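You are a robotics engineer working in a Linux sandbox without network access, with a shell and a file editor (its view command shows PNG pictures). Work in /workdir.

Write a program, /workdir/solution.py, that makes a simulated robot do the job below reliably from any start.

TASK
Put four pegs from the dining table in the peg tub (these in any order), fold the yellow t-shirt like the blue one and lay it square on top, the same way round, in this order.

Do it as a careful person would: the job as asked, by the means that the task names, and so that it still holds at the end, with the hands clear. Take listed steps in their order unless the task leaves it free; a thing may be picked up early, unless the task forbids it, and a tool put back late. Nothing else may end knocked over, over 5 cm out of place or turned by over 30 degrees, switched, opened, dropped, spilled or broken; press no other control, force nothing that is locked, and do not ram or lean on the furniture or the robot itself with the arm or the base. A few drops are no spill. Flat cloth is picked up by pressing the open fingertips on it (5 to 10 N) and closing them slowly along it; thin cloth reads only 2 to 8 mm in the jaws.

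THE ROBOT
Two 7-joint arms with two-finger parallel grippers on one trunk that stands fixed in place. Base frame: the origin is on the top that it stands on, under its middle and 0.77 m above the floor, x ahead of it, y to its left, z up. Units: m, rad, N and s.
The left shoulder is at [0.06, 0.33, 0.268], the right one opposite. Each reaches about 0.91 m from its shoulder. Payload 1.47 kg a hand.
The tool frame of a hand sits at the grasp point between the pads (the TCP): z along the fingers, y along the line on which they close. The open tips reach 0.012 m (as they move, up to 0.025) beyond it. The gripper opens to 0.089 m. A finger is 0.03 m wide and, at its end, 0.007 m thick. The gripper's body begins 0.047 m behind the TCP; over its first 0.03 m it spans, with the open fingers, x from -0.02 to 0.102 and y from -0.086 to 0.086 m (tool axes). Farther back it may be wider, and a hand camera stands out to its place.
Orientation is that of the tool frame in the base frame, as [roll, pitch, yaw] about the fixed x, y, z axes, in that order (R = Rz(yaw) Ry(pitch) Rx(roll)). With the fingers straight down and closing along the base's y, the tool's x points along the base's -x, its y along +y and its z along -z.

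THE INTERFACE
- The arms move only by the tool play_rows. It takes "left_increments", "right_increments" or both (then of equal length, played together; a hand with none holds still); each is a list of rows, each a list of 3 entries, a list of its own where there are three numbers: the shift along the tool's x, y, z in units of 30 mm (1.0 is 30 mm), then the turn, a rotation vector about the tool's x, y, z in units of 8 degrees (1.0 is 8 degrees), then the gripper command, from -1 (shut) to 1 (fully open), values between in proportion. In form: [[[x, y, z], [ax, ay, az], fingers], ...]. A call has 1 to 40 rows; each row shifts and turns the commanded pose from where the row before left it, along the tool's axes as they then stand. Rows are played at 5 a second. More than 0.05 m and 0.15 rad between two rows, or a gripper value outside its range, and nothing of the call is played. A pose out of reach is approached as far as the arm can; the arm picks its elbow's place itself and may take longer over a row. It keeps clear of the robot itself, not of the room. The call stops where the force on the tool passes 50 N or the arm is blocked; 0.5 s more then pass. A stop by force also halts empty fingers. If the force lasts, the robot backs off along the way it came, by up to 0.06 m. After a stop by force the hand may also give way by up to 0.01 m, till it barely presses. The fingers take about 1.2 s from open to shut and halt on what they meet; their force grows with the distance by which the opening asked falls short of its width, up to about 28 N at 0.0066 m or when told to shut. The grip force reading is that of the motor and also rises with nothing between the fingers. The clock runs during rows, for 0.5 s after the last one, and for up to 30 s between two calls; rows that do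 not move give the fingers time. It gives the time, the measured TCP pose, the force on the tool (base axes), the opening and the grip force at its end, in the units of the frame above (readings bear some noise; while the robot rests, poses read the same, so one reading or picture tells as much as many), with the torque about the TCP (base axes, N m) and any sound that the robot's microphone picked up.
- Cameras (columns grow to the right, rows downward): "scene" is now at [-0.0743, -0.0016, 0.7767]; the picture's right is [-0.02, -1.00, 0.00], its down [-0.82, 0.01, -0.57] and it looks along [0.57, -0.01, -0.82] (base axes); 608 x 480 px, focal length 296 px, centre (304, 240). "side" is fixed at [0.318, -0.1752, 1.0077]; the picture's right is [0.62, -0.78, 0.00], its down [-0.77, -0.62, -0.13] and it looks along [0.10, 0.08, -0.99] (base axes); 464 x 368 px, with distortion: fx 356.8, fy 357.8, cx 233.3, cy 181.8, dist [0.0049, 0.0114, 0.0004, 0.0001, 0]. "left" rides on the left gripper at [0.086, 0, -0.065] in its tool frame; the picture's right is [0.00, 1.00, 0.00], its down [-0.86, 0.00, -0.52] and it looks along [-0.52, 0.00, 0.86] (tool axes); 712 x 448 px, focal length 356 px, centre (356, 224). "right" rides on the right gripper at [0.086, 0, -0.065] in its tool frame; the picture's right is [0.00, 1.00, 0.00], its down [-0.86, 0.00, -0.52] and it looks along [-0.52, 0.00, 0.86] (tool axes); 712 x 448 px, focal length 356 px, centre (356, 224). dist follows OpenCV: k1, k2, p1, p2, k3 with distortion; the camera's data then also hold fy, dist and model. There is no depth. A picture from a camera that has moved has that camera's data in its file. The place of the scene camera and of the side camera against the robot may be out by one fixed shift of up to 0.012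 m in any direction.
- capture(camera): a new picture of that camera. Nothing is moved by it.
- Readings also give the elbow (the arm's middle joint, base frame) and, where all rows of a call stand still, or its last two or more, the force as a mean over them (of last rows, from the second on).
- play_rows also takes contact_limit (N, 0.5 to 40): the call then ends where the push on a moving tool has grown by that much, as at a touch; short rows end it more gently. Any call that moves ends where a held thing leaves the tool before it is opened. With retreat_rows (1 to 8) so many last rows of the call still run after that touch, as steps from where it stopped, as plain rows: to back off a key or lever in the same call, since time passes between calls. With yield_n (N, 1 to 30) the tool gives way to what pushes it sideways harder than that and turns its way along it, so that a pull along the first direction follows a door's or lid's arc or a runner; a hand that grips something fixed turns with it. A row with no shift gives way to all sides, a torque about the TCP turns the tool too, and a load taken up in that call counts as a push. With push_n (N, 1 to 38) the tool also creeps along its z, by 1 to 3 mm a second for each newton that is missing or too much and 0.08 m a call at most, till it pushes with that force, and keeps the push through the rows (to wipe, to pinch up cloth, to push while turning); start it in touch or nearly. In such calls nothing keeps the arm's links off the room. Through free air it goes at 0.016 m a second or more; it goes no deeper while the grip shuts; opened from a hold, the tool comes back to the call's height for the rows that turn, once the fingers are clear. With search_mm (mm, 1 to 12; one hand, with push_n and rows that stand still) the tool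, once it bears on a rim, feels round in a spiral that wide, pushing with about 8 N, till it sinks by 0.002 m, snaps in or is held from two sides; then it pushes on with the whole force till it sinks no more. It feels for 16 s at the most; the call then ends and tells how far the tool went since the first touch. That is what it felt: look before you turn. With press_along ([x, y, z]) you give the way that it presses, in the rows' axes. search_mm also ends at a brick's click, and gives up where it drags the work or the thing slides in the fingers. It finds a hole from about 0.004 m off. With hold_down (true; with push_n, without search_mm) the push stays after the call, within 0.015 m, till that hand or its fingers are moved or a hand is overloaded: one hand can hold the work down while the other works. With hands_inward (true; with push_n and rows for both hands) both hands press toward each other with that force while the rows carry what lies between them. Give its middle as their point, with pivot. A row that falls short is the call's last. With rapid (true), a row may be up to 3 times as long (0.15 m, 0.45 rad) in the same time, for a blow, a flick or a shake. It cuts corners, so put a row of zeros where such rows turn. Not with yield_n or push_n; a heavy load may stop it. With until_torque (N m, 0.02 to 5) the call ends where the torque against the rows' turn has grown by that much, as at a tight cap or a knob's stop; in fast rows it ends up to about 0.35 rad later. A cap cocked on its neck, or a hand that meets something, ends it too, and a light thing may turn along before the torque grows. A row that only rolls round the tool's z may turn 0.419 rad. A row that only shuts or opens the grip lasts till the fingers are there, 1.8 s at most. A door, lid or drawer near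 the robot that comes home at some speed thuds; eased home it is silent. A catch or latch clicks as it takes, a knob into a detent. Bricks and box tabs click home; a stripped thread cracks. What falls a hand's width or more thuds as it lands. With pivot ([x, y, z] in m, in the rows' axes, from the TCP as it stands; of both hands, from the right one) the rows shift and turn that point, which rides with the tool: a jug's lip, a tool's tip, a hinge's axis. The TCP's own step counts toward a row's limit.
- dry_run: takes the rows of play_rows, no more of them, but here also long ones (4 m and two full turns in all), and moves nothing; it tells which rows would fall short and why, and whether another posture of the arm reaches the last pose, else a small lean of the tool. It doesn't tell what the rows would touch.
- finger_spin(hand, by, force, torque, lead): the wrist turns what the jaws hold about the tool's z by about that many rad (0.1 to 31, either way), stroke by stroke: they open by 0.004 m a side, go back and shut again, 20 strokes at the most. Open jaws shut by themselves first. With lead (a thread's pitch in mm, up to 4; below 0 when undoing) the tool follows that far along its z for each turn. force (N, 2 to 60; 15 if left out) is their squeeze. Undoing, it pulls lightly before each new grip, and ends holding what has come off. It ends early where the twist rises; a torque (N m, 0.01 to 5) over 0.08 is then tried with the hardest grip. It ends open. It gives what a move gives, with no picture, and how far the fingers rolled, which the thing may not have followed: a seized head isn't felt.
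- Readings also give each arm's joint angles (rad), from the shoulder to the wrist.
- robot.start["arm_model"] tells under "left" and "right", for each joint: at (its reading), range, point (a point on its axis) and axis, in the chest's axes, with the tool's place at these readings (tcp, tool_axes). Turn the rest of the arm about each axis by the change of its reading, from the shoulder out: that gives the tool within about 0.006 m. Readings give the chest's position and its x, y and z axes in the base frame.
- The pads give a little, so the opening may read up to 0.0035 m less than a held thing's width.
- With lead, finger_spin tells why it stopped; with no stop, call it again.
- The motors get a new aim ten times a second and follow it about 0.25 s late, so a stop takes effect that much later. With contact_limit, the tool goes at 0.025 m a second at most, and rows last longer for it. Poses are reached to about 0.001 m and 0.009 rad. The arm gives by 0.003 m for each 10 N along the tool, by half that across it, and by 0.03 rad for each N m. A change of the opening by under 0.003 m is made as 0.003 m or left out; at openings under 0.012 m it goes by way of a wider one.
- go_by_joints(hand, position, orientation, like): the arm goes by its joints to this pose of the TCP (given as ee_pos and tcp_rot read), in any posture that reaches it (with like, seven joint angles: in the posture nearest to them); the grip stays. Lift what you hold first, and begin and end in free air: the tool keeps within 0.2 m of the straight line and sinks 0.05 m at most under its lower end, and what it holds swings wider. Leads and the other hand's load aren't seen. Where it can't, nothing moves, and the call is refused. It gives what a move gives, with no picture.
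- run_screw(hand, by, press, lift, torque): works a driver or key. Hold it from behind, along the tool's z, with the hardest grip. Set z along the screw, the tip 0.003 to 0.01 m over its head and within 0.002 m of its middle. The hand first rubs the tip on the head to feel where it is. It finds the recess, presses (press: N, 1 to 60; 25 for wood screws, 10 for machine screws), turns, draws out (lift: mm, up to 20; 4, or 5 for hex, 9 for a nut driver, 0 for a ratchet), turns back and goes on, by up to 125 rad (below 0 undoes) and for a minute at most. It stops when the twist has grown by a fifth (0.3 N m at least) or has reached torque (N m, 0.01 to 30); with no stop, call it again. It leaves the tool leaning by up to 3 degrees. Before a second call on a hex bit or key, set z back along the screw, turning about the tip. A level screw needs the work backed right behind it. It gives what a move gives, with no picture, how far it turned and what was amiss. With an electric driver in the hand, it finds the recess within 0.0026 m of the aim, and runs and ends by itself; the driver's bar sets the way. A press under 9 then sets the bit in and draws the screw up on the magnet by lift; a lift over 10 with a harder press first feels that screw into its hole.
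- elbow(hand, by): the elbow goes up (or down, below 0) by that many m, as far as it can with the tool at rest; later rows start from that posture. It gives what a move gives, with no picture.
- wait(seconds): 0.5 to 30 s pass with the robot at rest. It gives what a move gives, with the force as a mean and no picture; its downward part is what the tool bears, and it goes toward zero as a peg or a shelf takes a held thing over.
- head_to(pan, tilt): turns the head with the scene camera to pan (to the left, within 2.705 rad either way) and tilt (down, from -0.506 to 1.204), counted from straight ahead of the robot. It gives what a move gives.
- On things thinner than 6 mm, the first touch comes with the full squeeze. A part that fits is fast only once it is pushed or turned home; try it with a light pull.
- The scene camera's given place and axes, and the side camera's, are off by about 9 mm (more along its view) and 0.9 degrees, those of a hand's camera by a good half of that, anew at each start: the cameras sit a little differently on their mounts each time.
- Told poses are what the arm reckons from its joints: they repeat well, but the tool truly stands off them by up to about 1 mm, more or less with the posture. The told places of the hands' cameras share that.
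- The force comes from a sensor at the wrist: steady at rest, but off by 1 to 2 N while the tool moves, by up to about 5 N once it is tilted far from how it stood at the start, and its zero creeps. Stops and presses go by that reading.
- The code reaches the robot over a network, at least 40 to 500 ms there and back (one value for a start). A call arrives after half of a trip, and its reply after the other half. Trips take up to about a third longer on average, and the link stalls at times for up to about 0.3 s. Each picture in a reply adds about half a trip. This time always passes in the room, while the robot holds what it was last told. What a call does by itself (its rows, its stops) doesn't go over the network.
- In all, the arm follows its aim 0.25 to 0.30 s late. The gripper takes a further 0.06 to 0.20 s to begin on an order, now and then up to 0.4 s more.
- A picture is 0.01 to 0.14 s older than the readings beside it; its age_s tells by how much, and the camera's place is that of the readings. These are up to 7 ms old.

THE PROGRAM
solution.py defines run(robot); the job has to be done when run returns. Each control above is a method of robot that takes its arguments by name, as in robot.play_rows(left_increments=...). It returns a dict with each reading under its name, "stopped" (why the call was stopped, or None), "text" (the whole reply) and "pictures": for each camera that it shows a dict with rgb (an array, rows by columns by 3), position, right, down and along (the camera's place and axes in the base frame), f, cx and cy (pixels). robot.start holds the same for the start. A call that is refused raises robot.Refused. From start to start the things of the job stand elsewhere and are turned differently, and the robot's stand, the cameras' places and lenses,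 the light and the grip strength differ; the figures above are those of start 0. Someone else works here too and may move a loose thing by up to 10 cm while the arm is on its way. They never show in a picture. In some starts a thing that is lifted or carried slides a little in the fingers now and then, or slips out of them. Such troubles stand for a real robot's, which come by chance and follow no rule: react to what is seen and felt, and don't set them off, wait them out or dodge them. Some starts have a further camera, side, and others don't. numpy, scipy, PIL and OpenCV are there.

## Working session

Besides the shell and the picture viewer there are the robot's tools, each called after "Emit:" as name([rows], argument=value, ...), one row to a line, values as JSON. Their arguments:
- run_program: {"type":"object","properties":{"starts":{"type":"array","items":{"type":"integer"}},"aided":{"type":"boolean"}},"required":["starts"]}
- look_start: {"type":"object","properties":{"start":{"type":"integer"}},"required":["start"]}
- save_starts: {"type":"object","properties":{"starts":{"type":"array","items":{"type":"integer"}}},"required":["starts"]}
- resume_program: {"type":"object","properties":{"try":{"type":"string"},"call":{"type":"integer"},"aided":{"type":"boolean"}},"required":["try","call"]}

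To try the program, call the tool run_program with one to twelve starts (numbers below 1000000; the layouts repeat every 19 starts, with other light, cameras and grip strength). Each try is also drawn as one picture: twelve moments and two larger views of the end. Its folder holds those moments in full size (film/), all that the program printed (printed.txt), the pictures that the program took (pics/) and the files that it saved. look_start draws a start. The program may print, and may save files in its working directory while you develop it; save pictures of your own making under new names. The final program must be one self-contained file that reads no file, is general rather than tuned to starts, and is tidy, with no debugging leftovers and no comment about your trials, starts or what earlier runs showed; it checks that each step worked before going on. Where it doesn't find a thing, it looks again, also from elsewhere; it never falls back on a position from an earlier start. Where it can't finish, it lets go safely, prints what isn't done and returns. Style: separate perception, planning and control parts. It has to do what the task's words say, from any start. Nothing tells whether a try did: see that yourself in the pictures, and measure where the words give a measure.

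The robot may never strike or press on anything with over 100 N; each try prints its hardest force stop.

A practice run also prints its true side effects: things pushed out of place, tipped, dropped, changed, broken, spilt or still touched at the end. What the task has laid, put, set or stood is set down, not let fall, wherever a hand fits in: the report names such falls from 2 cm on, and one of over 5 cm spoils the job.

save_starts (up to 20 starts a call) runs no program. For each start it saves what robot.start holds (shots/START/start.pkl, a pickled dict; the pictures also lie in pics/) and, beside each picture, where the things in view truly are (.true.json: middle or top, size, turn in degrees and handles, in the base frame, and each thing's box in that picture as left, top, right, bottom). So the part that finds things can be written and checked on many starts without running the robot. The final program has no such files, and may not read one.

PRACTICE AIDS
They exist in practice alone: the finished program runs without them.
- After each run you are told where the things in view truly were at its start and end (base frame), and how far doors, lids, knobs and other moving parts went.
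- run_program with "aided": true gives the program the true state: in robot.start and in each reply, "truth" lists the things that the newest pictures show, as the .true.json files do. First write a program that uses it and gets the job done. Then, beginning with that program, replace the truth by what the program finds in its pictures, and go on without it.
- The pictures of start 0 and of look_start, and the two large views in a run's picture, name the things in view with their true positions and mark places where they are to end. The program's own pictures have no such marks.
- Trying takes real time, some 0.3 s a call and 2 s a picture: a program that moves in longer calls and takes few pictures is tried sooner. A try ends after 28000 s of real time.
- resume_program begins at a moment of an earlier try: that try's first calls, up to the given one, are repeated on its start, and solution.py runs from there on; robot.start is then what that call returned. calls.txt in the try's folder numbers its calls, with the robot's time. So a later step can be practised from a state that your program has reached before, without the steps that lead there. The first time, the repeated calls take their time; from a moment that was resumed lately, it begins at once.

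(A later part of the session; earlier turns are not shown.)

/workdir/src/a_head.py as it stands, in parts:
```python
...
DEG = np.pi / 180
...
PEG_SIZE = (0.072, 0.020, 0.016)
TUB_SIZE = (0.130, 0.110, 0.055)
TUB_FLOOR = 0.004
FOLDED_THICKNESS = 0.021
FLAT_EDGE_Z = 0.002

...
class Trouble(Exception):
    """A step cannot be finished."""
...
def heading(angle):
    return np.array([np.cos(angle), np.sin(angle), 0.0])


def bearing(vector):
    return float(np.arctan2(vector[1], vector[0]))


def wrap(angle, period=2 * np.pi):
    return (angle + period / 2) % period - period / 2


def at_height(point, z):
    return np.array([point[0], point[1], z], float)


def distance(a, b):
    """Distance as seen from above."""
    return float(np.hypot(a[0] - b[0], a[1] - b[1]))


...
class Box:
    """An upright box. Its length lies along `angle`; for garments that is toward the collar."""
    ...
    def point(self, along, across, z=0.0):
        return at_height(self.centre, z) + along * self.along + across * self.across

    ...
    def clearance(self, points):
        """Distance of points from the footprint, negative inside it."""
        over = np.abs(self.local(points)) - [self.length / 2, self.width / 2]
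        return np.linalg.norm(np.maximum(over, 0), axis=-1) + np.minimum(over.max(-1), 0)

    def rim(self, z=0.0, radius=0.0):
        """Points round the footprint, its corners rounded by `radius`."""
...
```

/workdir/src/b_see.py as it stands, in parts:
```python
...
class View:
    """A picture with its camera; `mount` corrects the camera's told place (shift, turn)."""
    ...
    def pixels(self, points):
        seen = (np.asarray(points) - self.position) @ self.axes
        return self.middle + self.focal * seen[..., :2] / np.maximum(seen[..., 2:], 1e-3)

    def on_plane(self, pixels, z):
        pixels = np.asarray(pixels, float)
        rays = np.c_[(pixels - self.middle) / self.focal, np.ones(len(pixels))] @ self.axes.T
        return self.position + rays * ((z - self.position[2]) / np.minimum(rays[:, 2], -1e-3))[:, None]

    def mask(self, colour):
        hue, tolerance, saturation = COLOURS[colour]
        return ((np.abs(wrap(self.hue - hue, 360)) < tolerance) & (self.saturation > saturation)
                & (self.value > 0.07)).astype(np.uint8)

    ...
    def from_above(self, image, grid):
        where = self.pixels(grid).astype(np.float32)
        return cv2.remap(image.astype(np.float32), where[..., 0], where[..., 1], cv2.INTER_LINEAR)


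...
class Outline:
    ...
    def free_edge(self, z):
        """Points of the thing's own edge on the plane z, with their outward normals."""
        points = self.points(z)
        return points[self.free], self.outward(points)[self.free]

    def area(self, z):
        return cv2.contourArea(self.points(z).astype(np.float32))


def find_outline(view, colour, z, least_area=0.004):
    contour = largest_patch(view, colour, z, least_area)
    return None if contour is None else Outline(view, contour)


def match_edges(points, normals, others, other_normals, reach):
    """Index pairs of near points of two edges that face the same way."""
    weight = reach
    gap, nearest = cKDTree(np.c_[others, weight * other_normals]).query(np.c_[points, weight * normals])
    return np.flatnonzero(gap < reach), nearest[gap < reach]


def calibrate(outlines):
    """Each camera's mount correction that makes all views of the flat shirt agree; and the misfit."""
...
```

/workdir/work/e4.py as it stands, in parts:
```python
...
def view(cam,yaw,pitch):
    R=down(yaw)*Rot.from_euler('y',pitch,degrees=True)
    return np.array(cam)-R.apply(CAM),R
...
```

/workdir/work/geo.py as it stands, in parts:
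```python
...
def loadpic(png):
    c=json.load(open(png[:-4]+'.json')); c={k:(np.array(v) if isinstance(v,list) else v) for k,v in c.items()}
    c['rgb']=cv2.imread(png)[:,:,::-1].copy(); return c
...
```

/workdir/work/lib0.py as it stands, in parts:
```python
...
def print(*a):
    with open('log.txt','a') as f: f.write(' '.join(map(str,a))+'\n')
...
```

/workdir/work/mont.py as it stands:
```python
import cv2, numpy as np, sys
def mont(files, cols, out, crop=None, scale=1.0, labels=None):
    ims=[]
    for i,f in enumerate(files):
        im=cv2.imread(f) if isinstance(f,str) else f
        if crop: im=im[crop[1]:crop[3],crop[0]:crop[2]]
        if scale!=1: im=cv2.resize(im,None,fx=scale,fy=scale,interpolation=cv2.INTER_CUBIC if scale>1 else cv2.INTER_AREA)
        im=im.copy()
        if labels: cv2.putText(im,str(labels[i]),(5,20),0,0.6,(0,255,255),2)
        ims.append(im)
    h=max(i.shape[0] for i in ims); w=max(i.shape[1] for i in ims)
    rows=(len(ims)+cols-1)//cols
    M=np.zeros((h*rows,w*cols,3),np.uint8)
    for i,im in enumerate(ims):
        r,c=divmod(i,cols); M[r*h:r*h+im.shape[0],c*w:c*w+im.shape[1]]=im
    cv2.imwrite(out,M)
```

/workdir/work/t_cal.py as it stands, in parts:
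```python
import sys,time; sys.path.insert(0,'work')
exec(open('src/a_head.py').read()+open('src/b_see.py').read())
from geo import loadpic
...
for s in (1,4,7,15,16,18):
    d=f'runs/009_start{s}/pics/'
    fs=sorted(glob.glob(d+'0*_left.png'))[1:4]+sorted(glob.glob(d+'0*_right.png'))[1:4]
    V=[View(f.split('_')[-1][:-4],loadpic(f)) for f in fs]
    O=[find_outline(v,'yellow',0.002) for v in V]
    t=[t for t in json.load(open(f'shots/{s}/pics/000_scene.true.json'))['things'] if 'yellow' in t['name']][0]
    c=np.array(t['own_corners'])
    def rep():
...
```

View /workdir/work/m1.png

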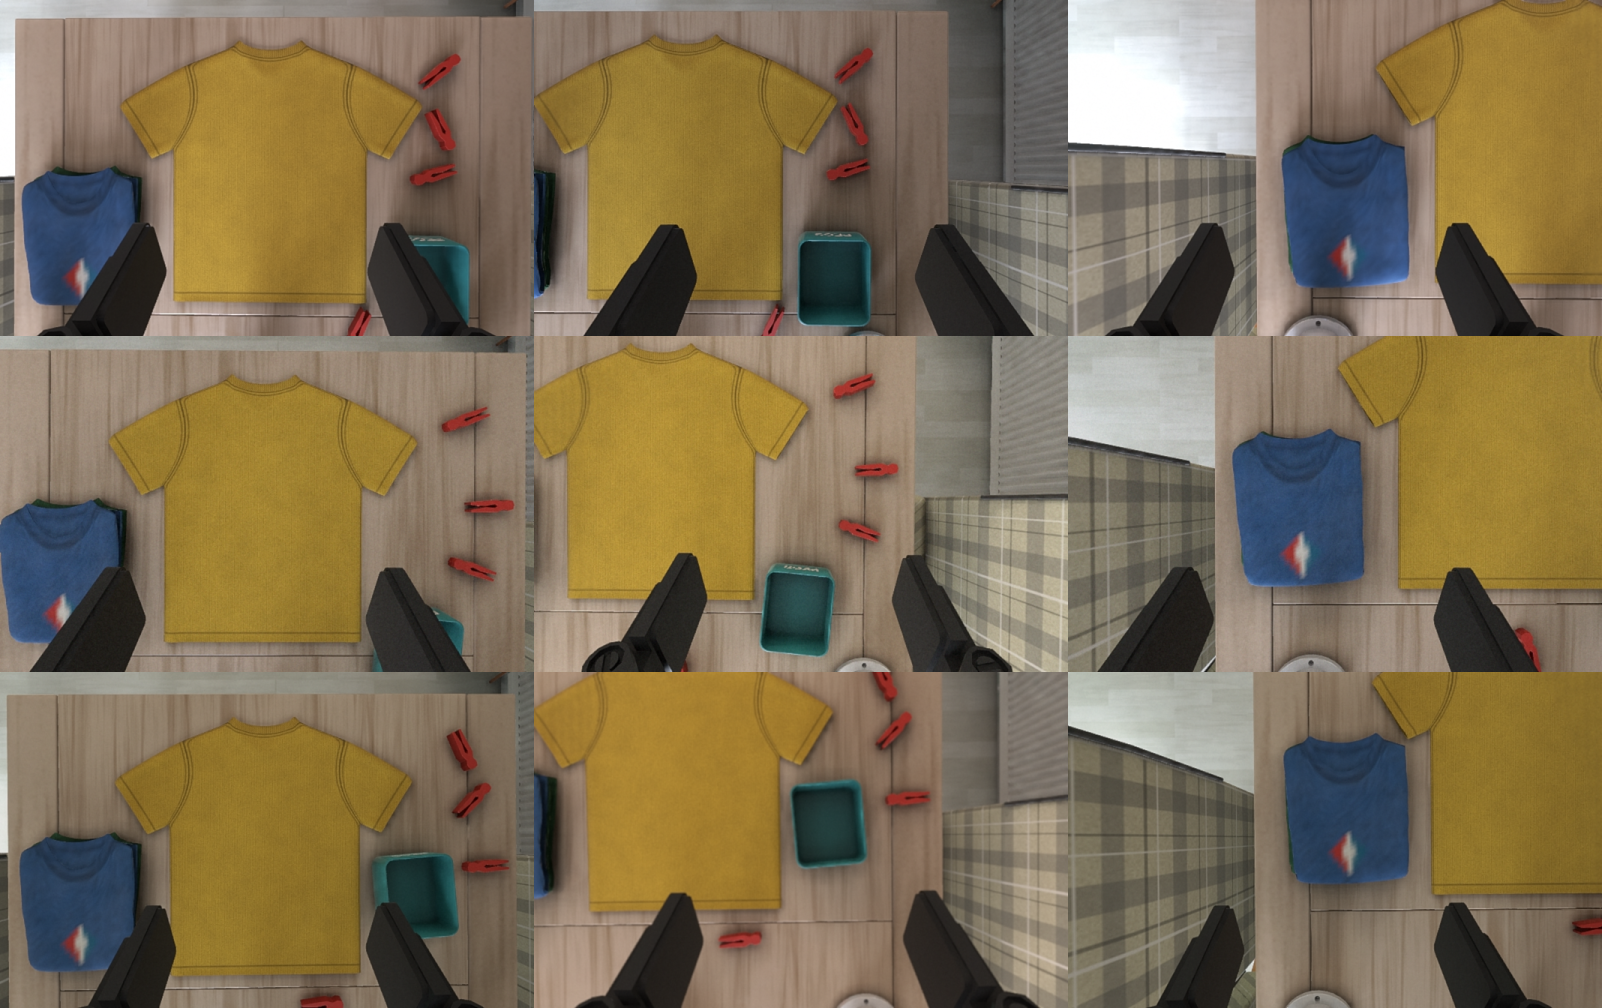

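View /workdir/work/m2.png

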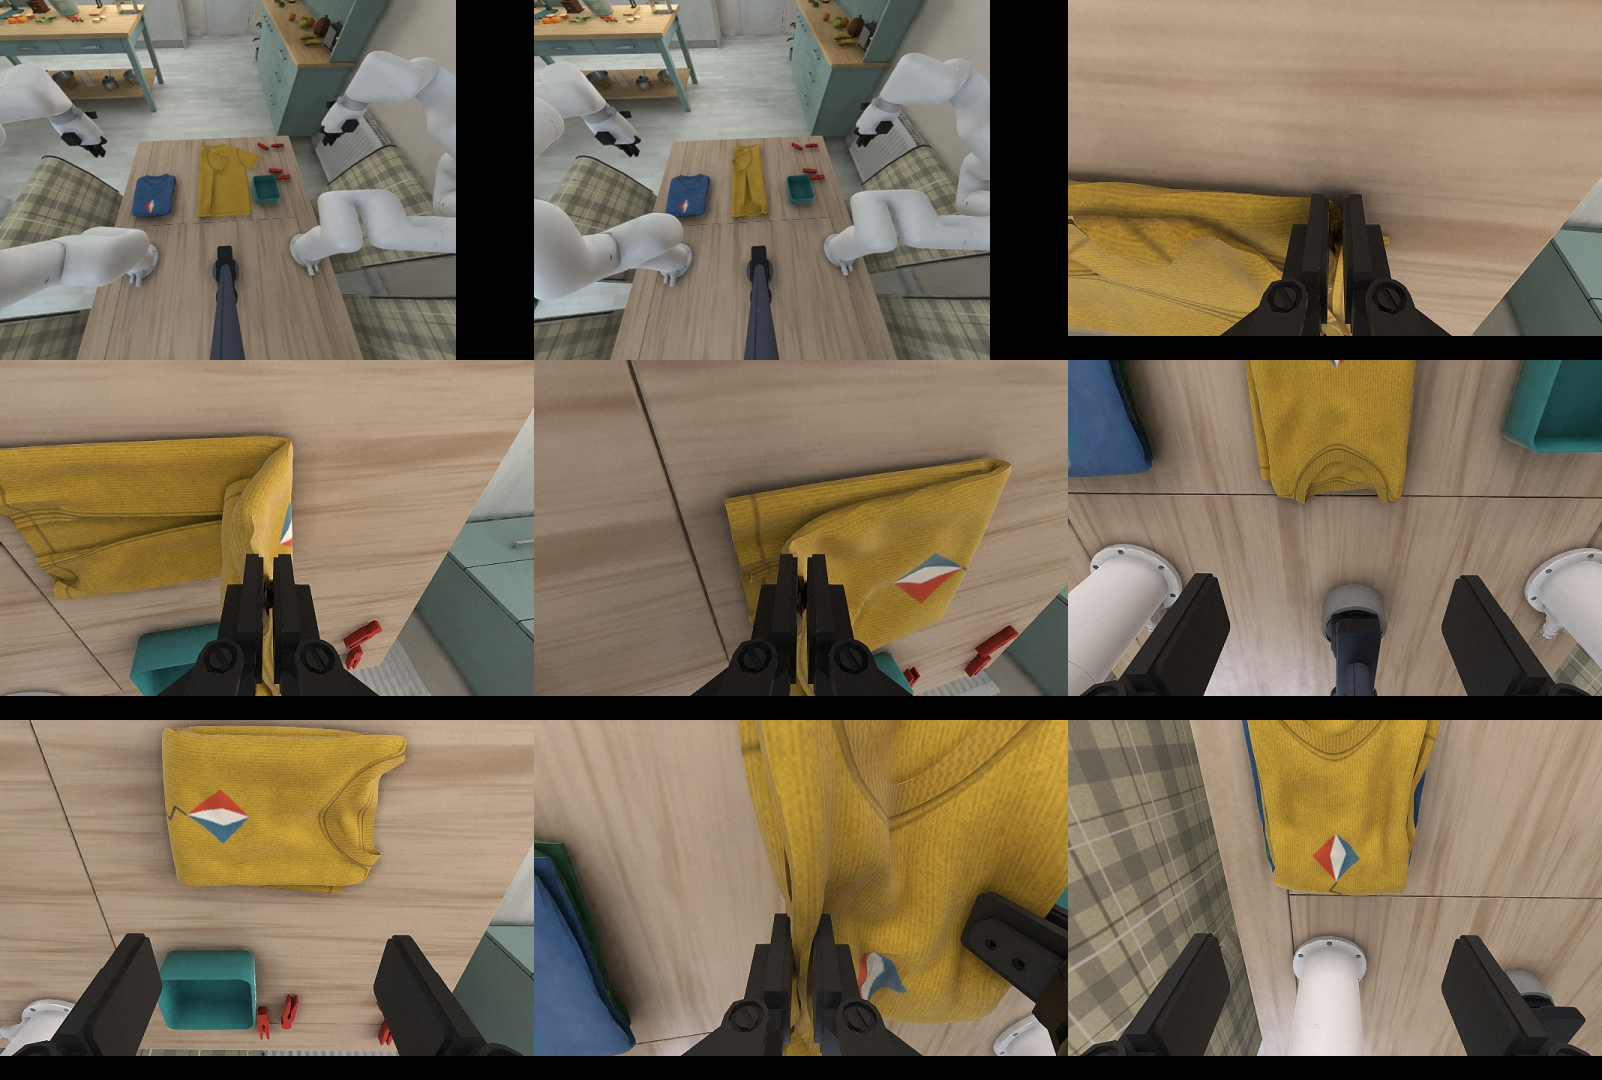

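```bash
cd /workdir && cat > src/c_see.py <<'E'


def find_tub(view):
    """The tub, placed so that its silhouette matches the teal patch; None if it does not."""
    outline = find_outline(view, "teal", TUB_SIZE[2] / 2)
    if outline is None:
        return None
    turns = np.arange(32) * np.pi / 16
    ways = np.array([np.cos(turns), np.sin(turns)])
    ways = ways[:, outline.free[(outline.edge @ ways).argmax(0)]]
    if ways.shape[1] < 12:
        return None
    seen = (outline.edge @ ways).max(0)
    middle = outline.points(TUB_SIZE[2] / 2).mean(0)
    per_pixel = np.linalg.norm(view.position - at_height(middle, 0)) / view.focal

    def misfits(guess):
        tub = Box(guess[:2], guess[2], *TUB_SIZE)
        corners = view.pixels(np.r_[tub.rim(0, TUB_CORNER), tub.rim(tub.height, TUB_CORNER)])
        return ((corners @ ways).max(0) - seen) * per_pixel

    best = min((least_squares(misfits, [*middle, angle], loss="soft_l1", f_scale=0.001,
                              x_scale=[0.001, 0.001, 0.02], max_nfev=20)
                for angle in np.arange(4) * np.pi / 4), key=lambda fit: fit.cost)
    if np.median(np.abs(best.fun)) > 0.004:
        return None
    return Box(best.x[:2], wrap(best.x[2], np.pi), *TUB_SIZE)


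def densest_peg(points):
    """Which of the points lie in the peg-sized rectangle that holds most of them."""
    def densest(values, span):
        ordered = np.sort(values)
        first = ordered[np.argmax(np.searchsorted(ordered, ordered + span) - np.arange(len(ordered)))]
        return (values >= first) & (values <= first + span)

    best = np.zeros(len(points), bool)
    for angle in np.arange(0, np.pi, 5 * DEG):
        along, across = Box(points[0], angle).local(points).T
        inside = densest(across, PEG_SIZE[1] + 0.008)
        inside[inside] = densest(along[inside], PEG_SIZE[0] + 0.012)
        if inside.sum() > best.sum():
            best = inside
    return best


def find_pegs(view, containers):
    """The pegs on the table, with their seen lengths; red in or on the containers is left out."""
    cell, z = 0.001, PEG_SIZE[2] / 2
    grid = np.stack(np.broadcast_arrays(*np.ogrid[0.02:0.82:cell, -0.56:0.56:cell], z), -1)
    red = (view.from_above(view.mask("red"), grid) > 0.5).astype(np.uint8)
    count, labels = cv2.connectedComponents(cv2.morphologyEx(red, cv2.MORPH_CLOSE, np.ones((7, 7), np.uint8)))
    least = 0.25 * PEG_SIZE[0] * PEG_SIZE[1] / cell ** 2
    pegs = []
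    for label in np.flatnonzero(np.bincount(labels.ravel(), minlength=count) > least)[1:]:
        points = grid[labels == label][:, :2]
        if len(points) > 20 * least:
            continue
        while len(points) > least:
            inside = densest_peg(points)
            middle = points[inside].mean(0)
            peg = Box(middle, bearing(np.linalg.eigh(np.cov(points[inside].T))[1][:, 1]))
            near = np.all(np.abs(peg.local(points)) < [PEG_SIZE[0] / 2 + 0.014, PEG_SIZE[1] / 2 + 0.008], 1)
            low, high = np.percentile(peg.local(points[near]), [1, 99], axis=0)
            peg = Box(peg.point(*(low + high) / 2, z), peg.angle, high[0] - low[0], *PEG_SIZE[1:])
            pixel = view.pixels([peg.centre])
            if inside.sum() > least and all(box.clearance(view.on_plane(pixel, box.height))[0] > 0
                                            for box in containers):
                pegs.append(peg)
            points = points[~(inside | near)]
    return pegs


def joined_edges(outlines, z):
    points, normals = zip(*(outline.free_edge(z) for outline in outlines))
    return np.concatenate(points), np.concatenate(normals)


def square_up(points, normals, angle):
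    """The box round a garment's edge, turned from about `angle` so that it follows both sides."""
    for _ in range(3):
        box = Box(points.mean(0), angle)
        local, facing = box.local(points), normals @ box.across[:2]
        sides = [local[side * facing > 0.95] for side in (1, -1)]
        if min(map(len, sides)) < 20:
            raise Trouble("the sides of a garment are not in view")
        sides = [edge[np.abs(edge[:, 1] - np.median(edge[:, 1])) < 0.02] for edge in sides]
        centred = np.concatenate([edge - edge.mean(0) for edge in sides])
        angle += np.arctan(centred[:, 0] @ centred[:, 1] / (centred[:, 0] @ centred[:, 0]))
    left, right = (np.median(edge[:, 1]) for edge in sides)
    foot, head = np.percentile(local[:, 0], [1.5, 99.5])
    return Box(box.point((foot + head) / 2, (left + right) / 2), box.angle, head - foot, left - right)


def collar_notch(box, points):
    """How much deeper the middle of the box's front end is cut in than that of its back end."""
    along, across = box.local(points).T
    depth = []
    for end in (1, -1):
        middle = (end * along > 0) & (np.abs(across) < 0.012)
        beside = (end * along > 0) & (np.abs(across) < 0.42 * box.width)
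        depth.append((end * along[beside]).max() - np.median(end * along[middle]) if middle.any() else 0.0)
    return depth[0] - depth[1]


def pile_height(outlines):
    """The height at which the edge of the top garment agrees best between views."""
    def disagreement(z):
        edges = [outline.free_edge(z) for outline in outlines]
        gaps = [cKDTree(edges[0][0]).query(points[::3])[0] for points, _ in edges[1:]]
        return np.minimum(np.concatenate(gaps), 0.015).mean()

    return min(np.arange(0.01, 0.12, 0.002), key=disagreement) + FOLDED_THICKNESS / 2


def find_pile(outline, height):
    """The top garment of the pile, its length pointing to the collar."""
    points, normals = outline.free_edge(height - FOLDED_THICKNESS / 2)
    _, (first, second), turn = cv2.minAreaRect(points.astype(np.float32))
    pile = square_up(points, normals, turn * DEG + (first < second) * np.pi / 2)
    return replace(pile, angle=wrap(pile.angle + (collar_notch(pile, points) < 0) * np.pi), height=height)


@dataclass
class Shirt:
    """The box of the shirt's body, and the edge of the spread shirt in that box's axes."""
    body: Box
    edge: np.ndarray
    normals: np.ndarray

    def sleeve_tip(self, side):
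        reach = side * self.edge[:, 1]
        return np.median(self.edge[reach > np.percentile(reach, 99.7)], axis=0)


def find_shirt(outlines):
    """The spread shirt: its mirror axis, with the sleeves toward the collar end."""
    points, normals = joined_edges(outlines, FLAT_EDGE_Z)
    whole = max(outlines, key=lambda outline: outline.area(FLAT_EDGE_Z)).points(FLAT_EDGE_Z)
    moments = cv2.moments(whole.astype(np.float32))
    middle = np.array([moments["m10"], moments["m01"]]) / moments["m00"]

    def asymmetry(angle):
        local = Box(middle, angle).local(whole[::4])
        return cKDTree(local).query(local * [1, -1])[0].mean()

    angle = min(np.arange(0, np.pi, 2 * DEG), key=asymmetry)
    along, across = Box(middle, angle).local(points).T
    body = square_up(points, normals, wrap(angle + (along[np.abs(across).argmax()] < 0) * np.pi))
    return Shirt(body, body.local(points), Box(np.zeros(2), body.angle).local(normals))


def track_shirt(shirt, outline, sides):
    """The shirt where it lies now, found by those of its sides that are spread; and the share of them seen."""
    points, normals = outline.free_edge(FLAT_EDGE_Z)
    spread = np.any([side * shirt.edge[:, 1] > -0.02 for side in sides], axis=0)
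    edge, edge_normals = shirt.edge[spread][::4], shirt.normals[spread][::4]

    def placed(guess):
        axes = np.array([heading(guess[2])[:2], heading(guess[2] + np.pi / 2)[:2]])
        return guess[:2] + edge @ axes, edge_normals @ axes

    guess = np.r_[shirt.body.centre[:2], shirt.body.angle]
    for reach in (0.12, 0.08, 0.05, 0.03, 0.02, 0.012, 0.008):
        a, b = match_edges(*placed(guess), points, normals, reach)
        if len(a) > 10:
            guess = least_squares(lambda g: np.sum((placed(g)[0][a] - points[b]) * normals[b], 1), guess,
                                  loss="soft_l1", f_scale=0.002, max_nfev=6).x
    return replace(shirt, body=replace(shirt.body, centre=guess[:2], angle=guess[2])), len(a) / len(edge)


def side_profile(box, points, side, count=8):
    """How far out to one side the points reach, in equal stretches of the box's length."""
    along, across = box.local(points).T
    stretch = np.floor((along / box.length + 0.5) * count).clip(0, count - 1)
    return np.array([(side * across[stretch == i]).max(initial=-box.width / 2) for i in range(count)])
E
python3 - <<'E'
import re
s=open('/workdir/src/a_head.py').read()
s=s.replace("TUB_FLOOR = 0.004\n","TUB_FLOOR = 0.004\nTUB_CORNER = 0.014\n")
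open('/workdir/src/a_head.py','w').write(s)
E
cat > work/t_see.py <<'E'
import sys,time; sys.path.insert(0,'work')
exec(open('src/a_head.py').read()+open('src/b_see.py').read()+open('src/c_see.py').read())
from geo import loadpic
import glob,json
np.set_printoptions(precision=4,suppress=True,linewidth=170)
for s in (1,4,7,15,16,18):
    d=f'runs/009_start{s}/pics/'
    L=sorted(glob.glob(d+'0*_left.png')); R=sorted(glob.glob(d+'0*_right.png'))
    V=[View(f.split('_')[-1][:-4],loadpic(f)) for f in L[1:4]+R[1:4]]
    O=[find_outline(v,'yellow',0.002) for v in V]
    T=json.load(open(f'shots/{s}/pics/000_scene.true.json'))['things']
    g=lambda n:[t for t in T if n in t['name']]
    m,e=calibrate(O)
    t0=time.time(); sh=find_shirt(O); t=g('yellow')[0]; c=np.array(t['own_corners'])
    print(s,'shirt',sh.body,'hem err',sh.body.point(-sh.body.length/2,0)[:2]-c[:2,:2].mean(0),sh.sleeve_tip(1),sh.sleeve_tip(-1),round(time.time()-t0,2))
    s2,q=track_shirt(replace(sh,body=replace(sh.body,centre=sh.body.centre+[0.05,-0.06,0],angle=0.15)),O[1],(-1,)); print('   track',s2.body.centre-sh.body.centre[:2],s2.body.angle,q)
    vr=View('right',loadpic(R[-1]),m['right']); vl=View('left',loadpic(L[-1]),m['left'])
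    tt=g('peg tub')[0]
    for v in [vr]+V:
        t0=time.time(); tub=find_tub(v)
        print('   tub',None if tub is None else (np.round(1000*(tub.centre-tt['centre'][:2]),1).tolist(),round(np.degrees(wrap(tub.angle-np.radians(tt['yaw']+90),np.pi)),1)),round(time.time()-t0,2),end='')
    print()
    tub=find_tub(vr)
    P=[find_outline(v,'blue',0.03) for v in [vl]+V]; P=[p for p in P if p is not None]
    h=pile_height(P); pile=find_pile(P[0],h); tp=g('blue')[0]
    print('   pile',len(P),pile,'err',pile.centre[:2]-tp['centre'][:2],np.degrees(pile.angle),tp['yaw']+90,collar_notch(pile,P[0].free_edge(h-0.01)[0]))
    tp=[t for t in T if t['name']=='peg']
    for v in (vr,V[1],V[4],View('scene',loadpic(glob.glob(d+'02*_scene.png')[0]))):
        t0=time.time(); out=[]
        for p in find_pegs(v,[tub,pile]):
            k=min(tp,key=lambda t:distance(t['centre'],p.centre))
            out.append((*np.round(1000*(p.centre[:2]-k['centre'][:2]),1).tolist(),round(float(np.degrees(wrap(p.angle-np.radians(k['yaw']),np.pi)))),round(float(p.length),3)))
        print('   pegs',out,round(time.time()-t0,2))
E
python3 work/t_see.py 2>&1 | sed 's/np.float64//g; s/array//g' | cut -c1-330
```

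```text
1 shirt Box(centre=([ 0.3984, -0.0199,  0.    ]), angle=(-0.0002522748563098388), length=(0.4462536897971754), width=(0.32780296687304744), height=0.0) hem err [-0.0007  0.0007] [0.1107 0.2571] [ 0.1101 -0.2578] 0.03
   track [-0. -0.] 1.7609470202822066e-05 0.9814814814814815
   tub ([1.6, -0.0], (0.2)) 0.18   tub None 0.0   tub None 0.0   tub None 0.0   tub None 0.0   tub None 0.0   tub None 0.01
Traceback (most recent call last):
  File "/workdir/work/t_see.py", line 25, in <module>
    h=pile_height(P); pile=find_pile(P[0],h); tp=g('blue')[0]
                                                 ~~~~~~~~~^^^
IndexError: list index out of range
```

```bash
cd /workdir && python3 -c "
import json
for s in (1,4,7):
  for c in ('scene','left','right','side'):
    try: print(s,c,[t['name'] for t in json.load(open(f'shots/{s}/pics/000_{c}.true.json'))['things']])
    except Exception as e: print(e)
"; ls runs/009_start1; cat runs/009_start1/*.json | head -c 1500
```

```text
1 scene ['peg', 'line tub', 'peg', 'peg', 'peg', 'yellow t-shirt', 'peg tub']
1 left ['peg', 'line tub', 'peg', 'peg', 'peg', 'yellow t-shirt', 'peg tub']
1 right ['peg', 'line tub', 'peg', 'peg', 'peg', 'yellow t-shirt', 'peg tub']
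1 side ['peg', 'line tub', 'peg', 'peg', 'peg', 'yellow t-shirt', 'peg tub']
4 scene ['peg', 'line tub', 'peg', 'peg', 'peg', 'yellow t-shirt', 'peg tub', 'folded blue t-shirt', 'folded green t-shirt']
4 left ['peg', 'line tub', 'peg', 'peg', 'peg', 'yellow t-shirt', 'peg tub', 'folded blue t-shirt', 'folded green t-shirt']
4 right ['peg', 'line tub', 'peg', 'peg', 'peg', 'yellow t-shirt', 'peg tub', 'folded blue t-shirt', 'folded green t-shirt']
4 side ['peg', 'line tub', 'peg', 'peg', 'peg', 'yellow t-shirt', 'peg tub', 'folded blue t-shirt', 'folded green t-shirt']
7 scene ['peg', 'line tub', 'peg', 'peg', 'peg', 'yellow t-shirt', 'peg tub', 'folded blue t-shirt', 'folded green t-shirt']
7 left ['peg', 'line tub', 'peg', 'peg', 'peg', 'yellow t-shirt', 'peg tub', 'folded blue t-shirt', 'folded green t-shirt']
7 right ['peg', 'line tub', 'peg', 'peg', 'peg', 'yellow t-shirt', 'peg tub', 'folded blue t-shirt', 'folded green t-shirt']
7 side ['peg', 'line tub', 'peg', 'peg', 'peg', 'yellow t-shirt', 'peg tub', 'folded blue t-shirt', 'folded green t-shirt']
calls.txt
film
film.png
log.txt
pics
printed.txt
solution.pycat: 'runs/009_start1/*.json': No such file or directory
```

```bash
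cd /workdir && sed -i "s/tp=g('blue')\[0\]/tp=(g('blue')+[dict(centre=[0,0],yaw=0)])[0]/" work/t_see.py && python3 work/t_see.py 2>&1 | sed 's/np.float64//g; s/array//g' | cut -c1-300; python3 - <<'E'
import sys,glob; sys.path.insert(0,'/workdir/work')
exec(open('src/a_head.py').read()+open('src/b_see.py').read()+open('src/c_see.py').read())
from geo import loadpic
from mont import mont
ims=[]
for s in (1,7):
    d=f'runs/009_start{s}/pics/'
    L=sorted(glob.glob(d+'0*_left.png')); R=sorted(glob.glob(d+'0*_right.png'))
    for f in L[1:4]:
        p=loadpic(f); v=View('l',p); im=p['rgb'][:,:,::-1].copy()
        for c in ('teal','blue'):
            o=find_outline(v,c,0.03)
            if o is not None:
                for q,fr in zip(o.edge,o.free): im[min(447,max(0,int(round(q[1])))),min(711,max(0,int(round(q[0]))))]=(0,255,0) if fr else (255,0,255)
        ims.append(im)
mont(ims,3,'work/m1.png',scale=0.75)
E
```

```text
1 shirt Box(centre=([ 0.3984, -0.0199,  0.    ]), angle=(-0.0002522748563098388), length=(0.4462536897971754), width=(0.32780296687304744), height=0.0) hem err [-0.0007  0.0007] [0.1107 0.2571] [ 0.1101 -0.2578] 0.02
   track [-0. -0.] 1.7609470202822066e-05 0.9814814814814815
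   tub ([1.6, -0.0], (0.2)) 0.13   tub None 0.0   tub None 0.01   tub None 0.01   tub None 0.0   tub None 0.0   tub None 0.01
   pile 5 Box(centre=([0.2917, 0.2866, 0.    ]), angle=(0.06453027473567641), length=(0.22080883379628752), width=(0.17825531323108706), height=(0.036500000000000005)) err [0.2917 0.2866] 3.697312393173942 90 0.009294007575729138
   pegs [(11.0, -5.2, 0, 0.054), (-1.0, -0.3, 1, 0.07), (-1.4, 0.8, 0, 0.072), (-0.8, 0.6, 1, 0.073)] 0.16
   pegs [(12.0, -3.3, -2, 0.049), (-1.5, 2.3, -1, 0.076), (-2.1, 2.5, 1, 0.071), (-2.0, 2.0, 0, 0.077)] 0.07
   pegs [(15.6, -4.9, -4, 0.043), (-1.2, 2.4, -1, 0.076), (-1.8, 3.1, 1, 0.071), (-2.0, 2.2, 0, 0.077)] 0.05
   pegs [(3.3, -10.2, -1, 0.067), (0.9, -11.7, 3, 0.074), (0.3, -11.3, -3, 0.073), (2.3, -15.1, 4, 0.073)] 0.05
4 shirt Box(centre=([0.449 , 0.0301, 0.    ]), angle=(-0.004778973567265612), length=(0.44747860068519474), width=(0.3293103921221483), height=0.0) hem err [-0.0007  0.0017] [0.1111 0.2577] [ 0.1105 -0.2581] 0.02
   track [0.0001 0.0002] -0.002581248236765323 0.9895068205666316
   tub None 0.09   tub None 0.0   tub None 0.0   tub None 0.0   tub None 0.0   tub None 0.0   tub None 0.0
   pile 5 Box(centre=([0.3491, 0.3455, 0.    ]), angle=(0.05882363658146028), length=(0.22142886555776106), width=(0.1789490648708476), height=(0.0345)) err [-0.0019  0.0025] 3.370346111729032 3.0 0.010274926557787029
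Traceback (most recent call last):
  File "/workdir/work/t_see.py", line 30, in <module>
    for p in find_pegs(v,[tub,pile]):
             ~~~~~~~~~^^^^^^^^^^^^^^
  File "<string>", line 305, in find_pegs
  File "<string>", line 305, in <genexpr>
AttributeError: 'NoneType' object has no attribute 'clearance'
```

View /workdir/work/m1.png

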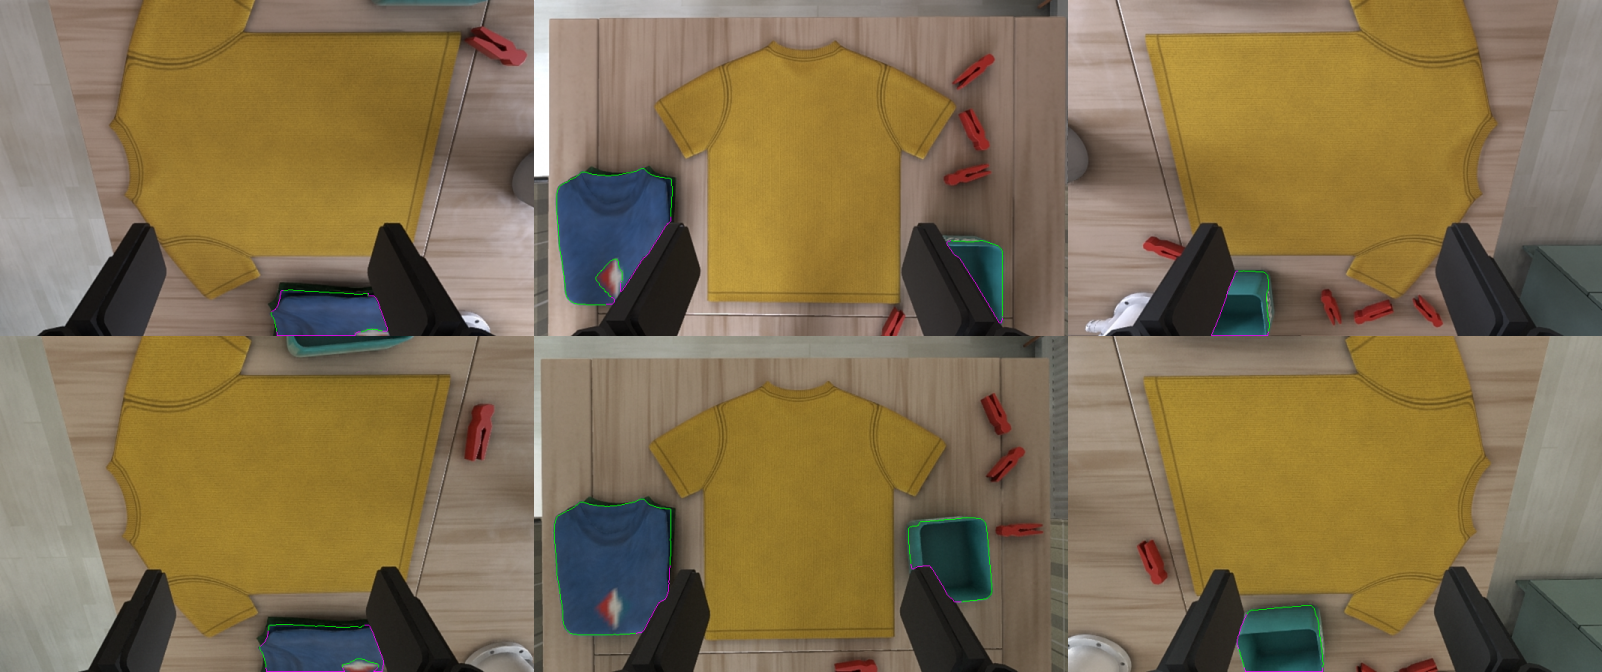

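```bash
cd /workdir && python3 - <<'E'
import sys,glob,json; sys.path.insert(0,'/workdir/work')
exec(open('src/a_head.py').read()+open('src/b_see.py').read()+open('src/c_see.py').read().replace("    if np.median(np.abs(best.fun)) > 0.004:","    print(best.x,np.round(best.fun*1000).astype(int))\n    if np.median(np.abs(best.fun)) > 0.4:").replace("    if ways.shape[1] < 12","    print('ways',ways.shape)\n    if ways.shape[1] < 12"))
from geo import loadpic
from mont import mont
np.set_printoptions(precision=4,suppress=True,linewidth=170)
ims=[]
for s in (1,4,7,15,16,18):
    d=f'runs/009_start{s}/pics/'
    L=sorted(glob.glob(d+'0*_left.png')); R=sorted(glob.glob(d+'0*_right.png'))
    V=[View(f.split('_')[-1][:-4],loadpic(f)) for f in L[1:4]+R[1:4]]
    m,e=calibrate([find_outline(v,'yellow',0.002) for v in V])
    for f in (R[-1],R[2]):
        p=loadpic(f); v=View('l',p,m['right']); im=p['rgb'][:,:,::-1].copy()
        o=find_outline(v,'teal',0.03); t=find_tub(v)
        if o is None or t is None: continue
        k=4; im=cv2.resize(im,None,fx=k,fy=k,interpolation=cv2.INTER_CUBIC)
        for q,fr in zip(o.edge,o.free): cv2.circle(im,tuple(((q+0.5)*k).astype(int)),1,(0,255,0) if fr else (255,0,255))
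        for z in (0,0.055): cv2.polylines(im,[((v.pixels(t.rim(z,0.014))+0.5)*k).astype(np.int32)],True,(0,0,255))
        c=((o.edge.mean(0))*k).astype(int); ims.append(im[max(0,c[1]-330):c[1]+330,max(0,c[0]-330):c[0]+330])
mont(ims[:8],4,'work/m1.png',scale=0.6)
E
```

```text
ways (2, 32)
[ 0.2286 -0.268   0.0027] [ 2  3  4  4  3  3  3  1  1  4  5  4  4  3  3  2  1  4  7 10 10  9  8  7  6  7  7  5  4  3  3  2]
ways (2, 32)
[ 0.2262 -0.2134 -0.1405] [ 6  0  1  2  2  3  3  4  3  1  2  3  3  4  4  5  5  0  1  4  8  9 10 11 11  8  7  8  8  8  5  5]
ways (2, 32)
[ 0.418  -0.2636  0.0357] [0 1 2 2 3 4 4 4 1 2 3 3 4 4 5 5 0 1 3 3 4 5 5 5 1 2 3 4 5 5 6 5]
ways (2, 24)
[ 0.4173 -0.2595  0.0746] [ 0  1  2  3  4  5  6  6 12 13 14 14 14 14 12  7  2 -1  0  0  0  0  1  1]
ways (2, 32)
[ 0.4011 -0.2119  0.1885] [3 3 3 3 2 2 1 0 3 3 3 3 2 2 1 0 2 3 2 3 2 2 1 0 2 2 2 2 1 1 1 0]
ways (2, 24)
[ 0.3993 -0.2086  0.1762] [ 2  3  4  5  5  5  4 12 10  9  9  9  8  6  4  1  1 -1  0  0  0  0  0  0]
ways (2, 28)
[ 0.5837 -0.3198  0.1972] [ 6  5  4  2  0  1  0  0  1  1  2  3  4  3  2  0  1  1  2  4  5  6  7  7 10  9  8  6]
ways (2, 26)
[ 0.5792 -0.323   0.2051] [ 6  3  6  7  5  5  3  2  1 -1  2  2  1  1  1  0 -2  0  3  5  7  9  9 10 10 10]
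ways (2, 32)
[ 0.2922 -0.2683  0.0657] [1 1 2 2 2 3 3 3 1 2 2 3 3 3 4 4 1 2 4 6 7 7 8 7 5 4 3 3 4 4 4 4]
```

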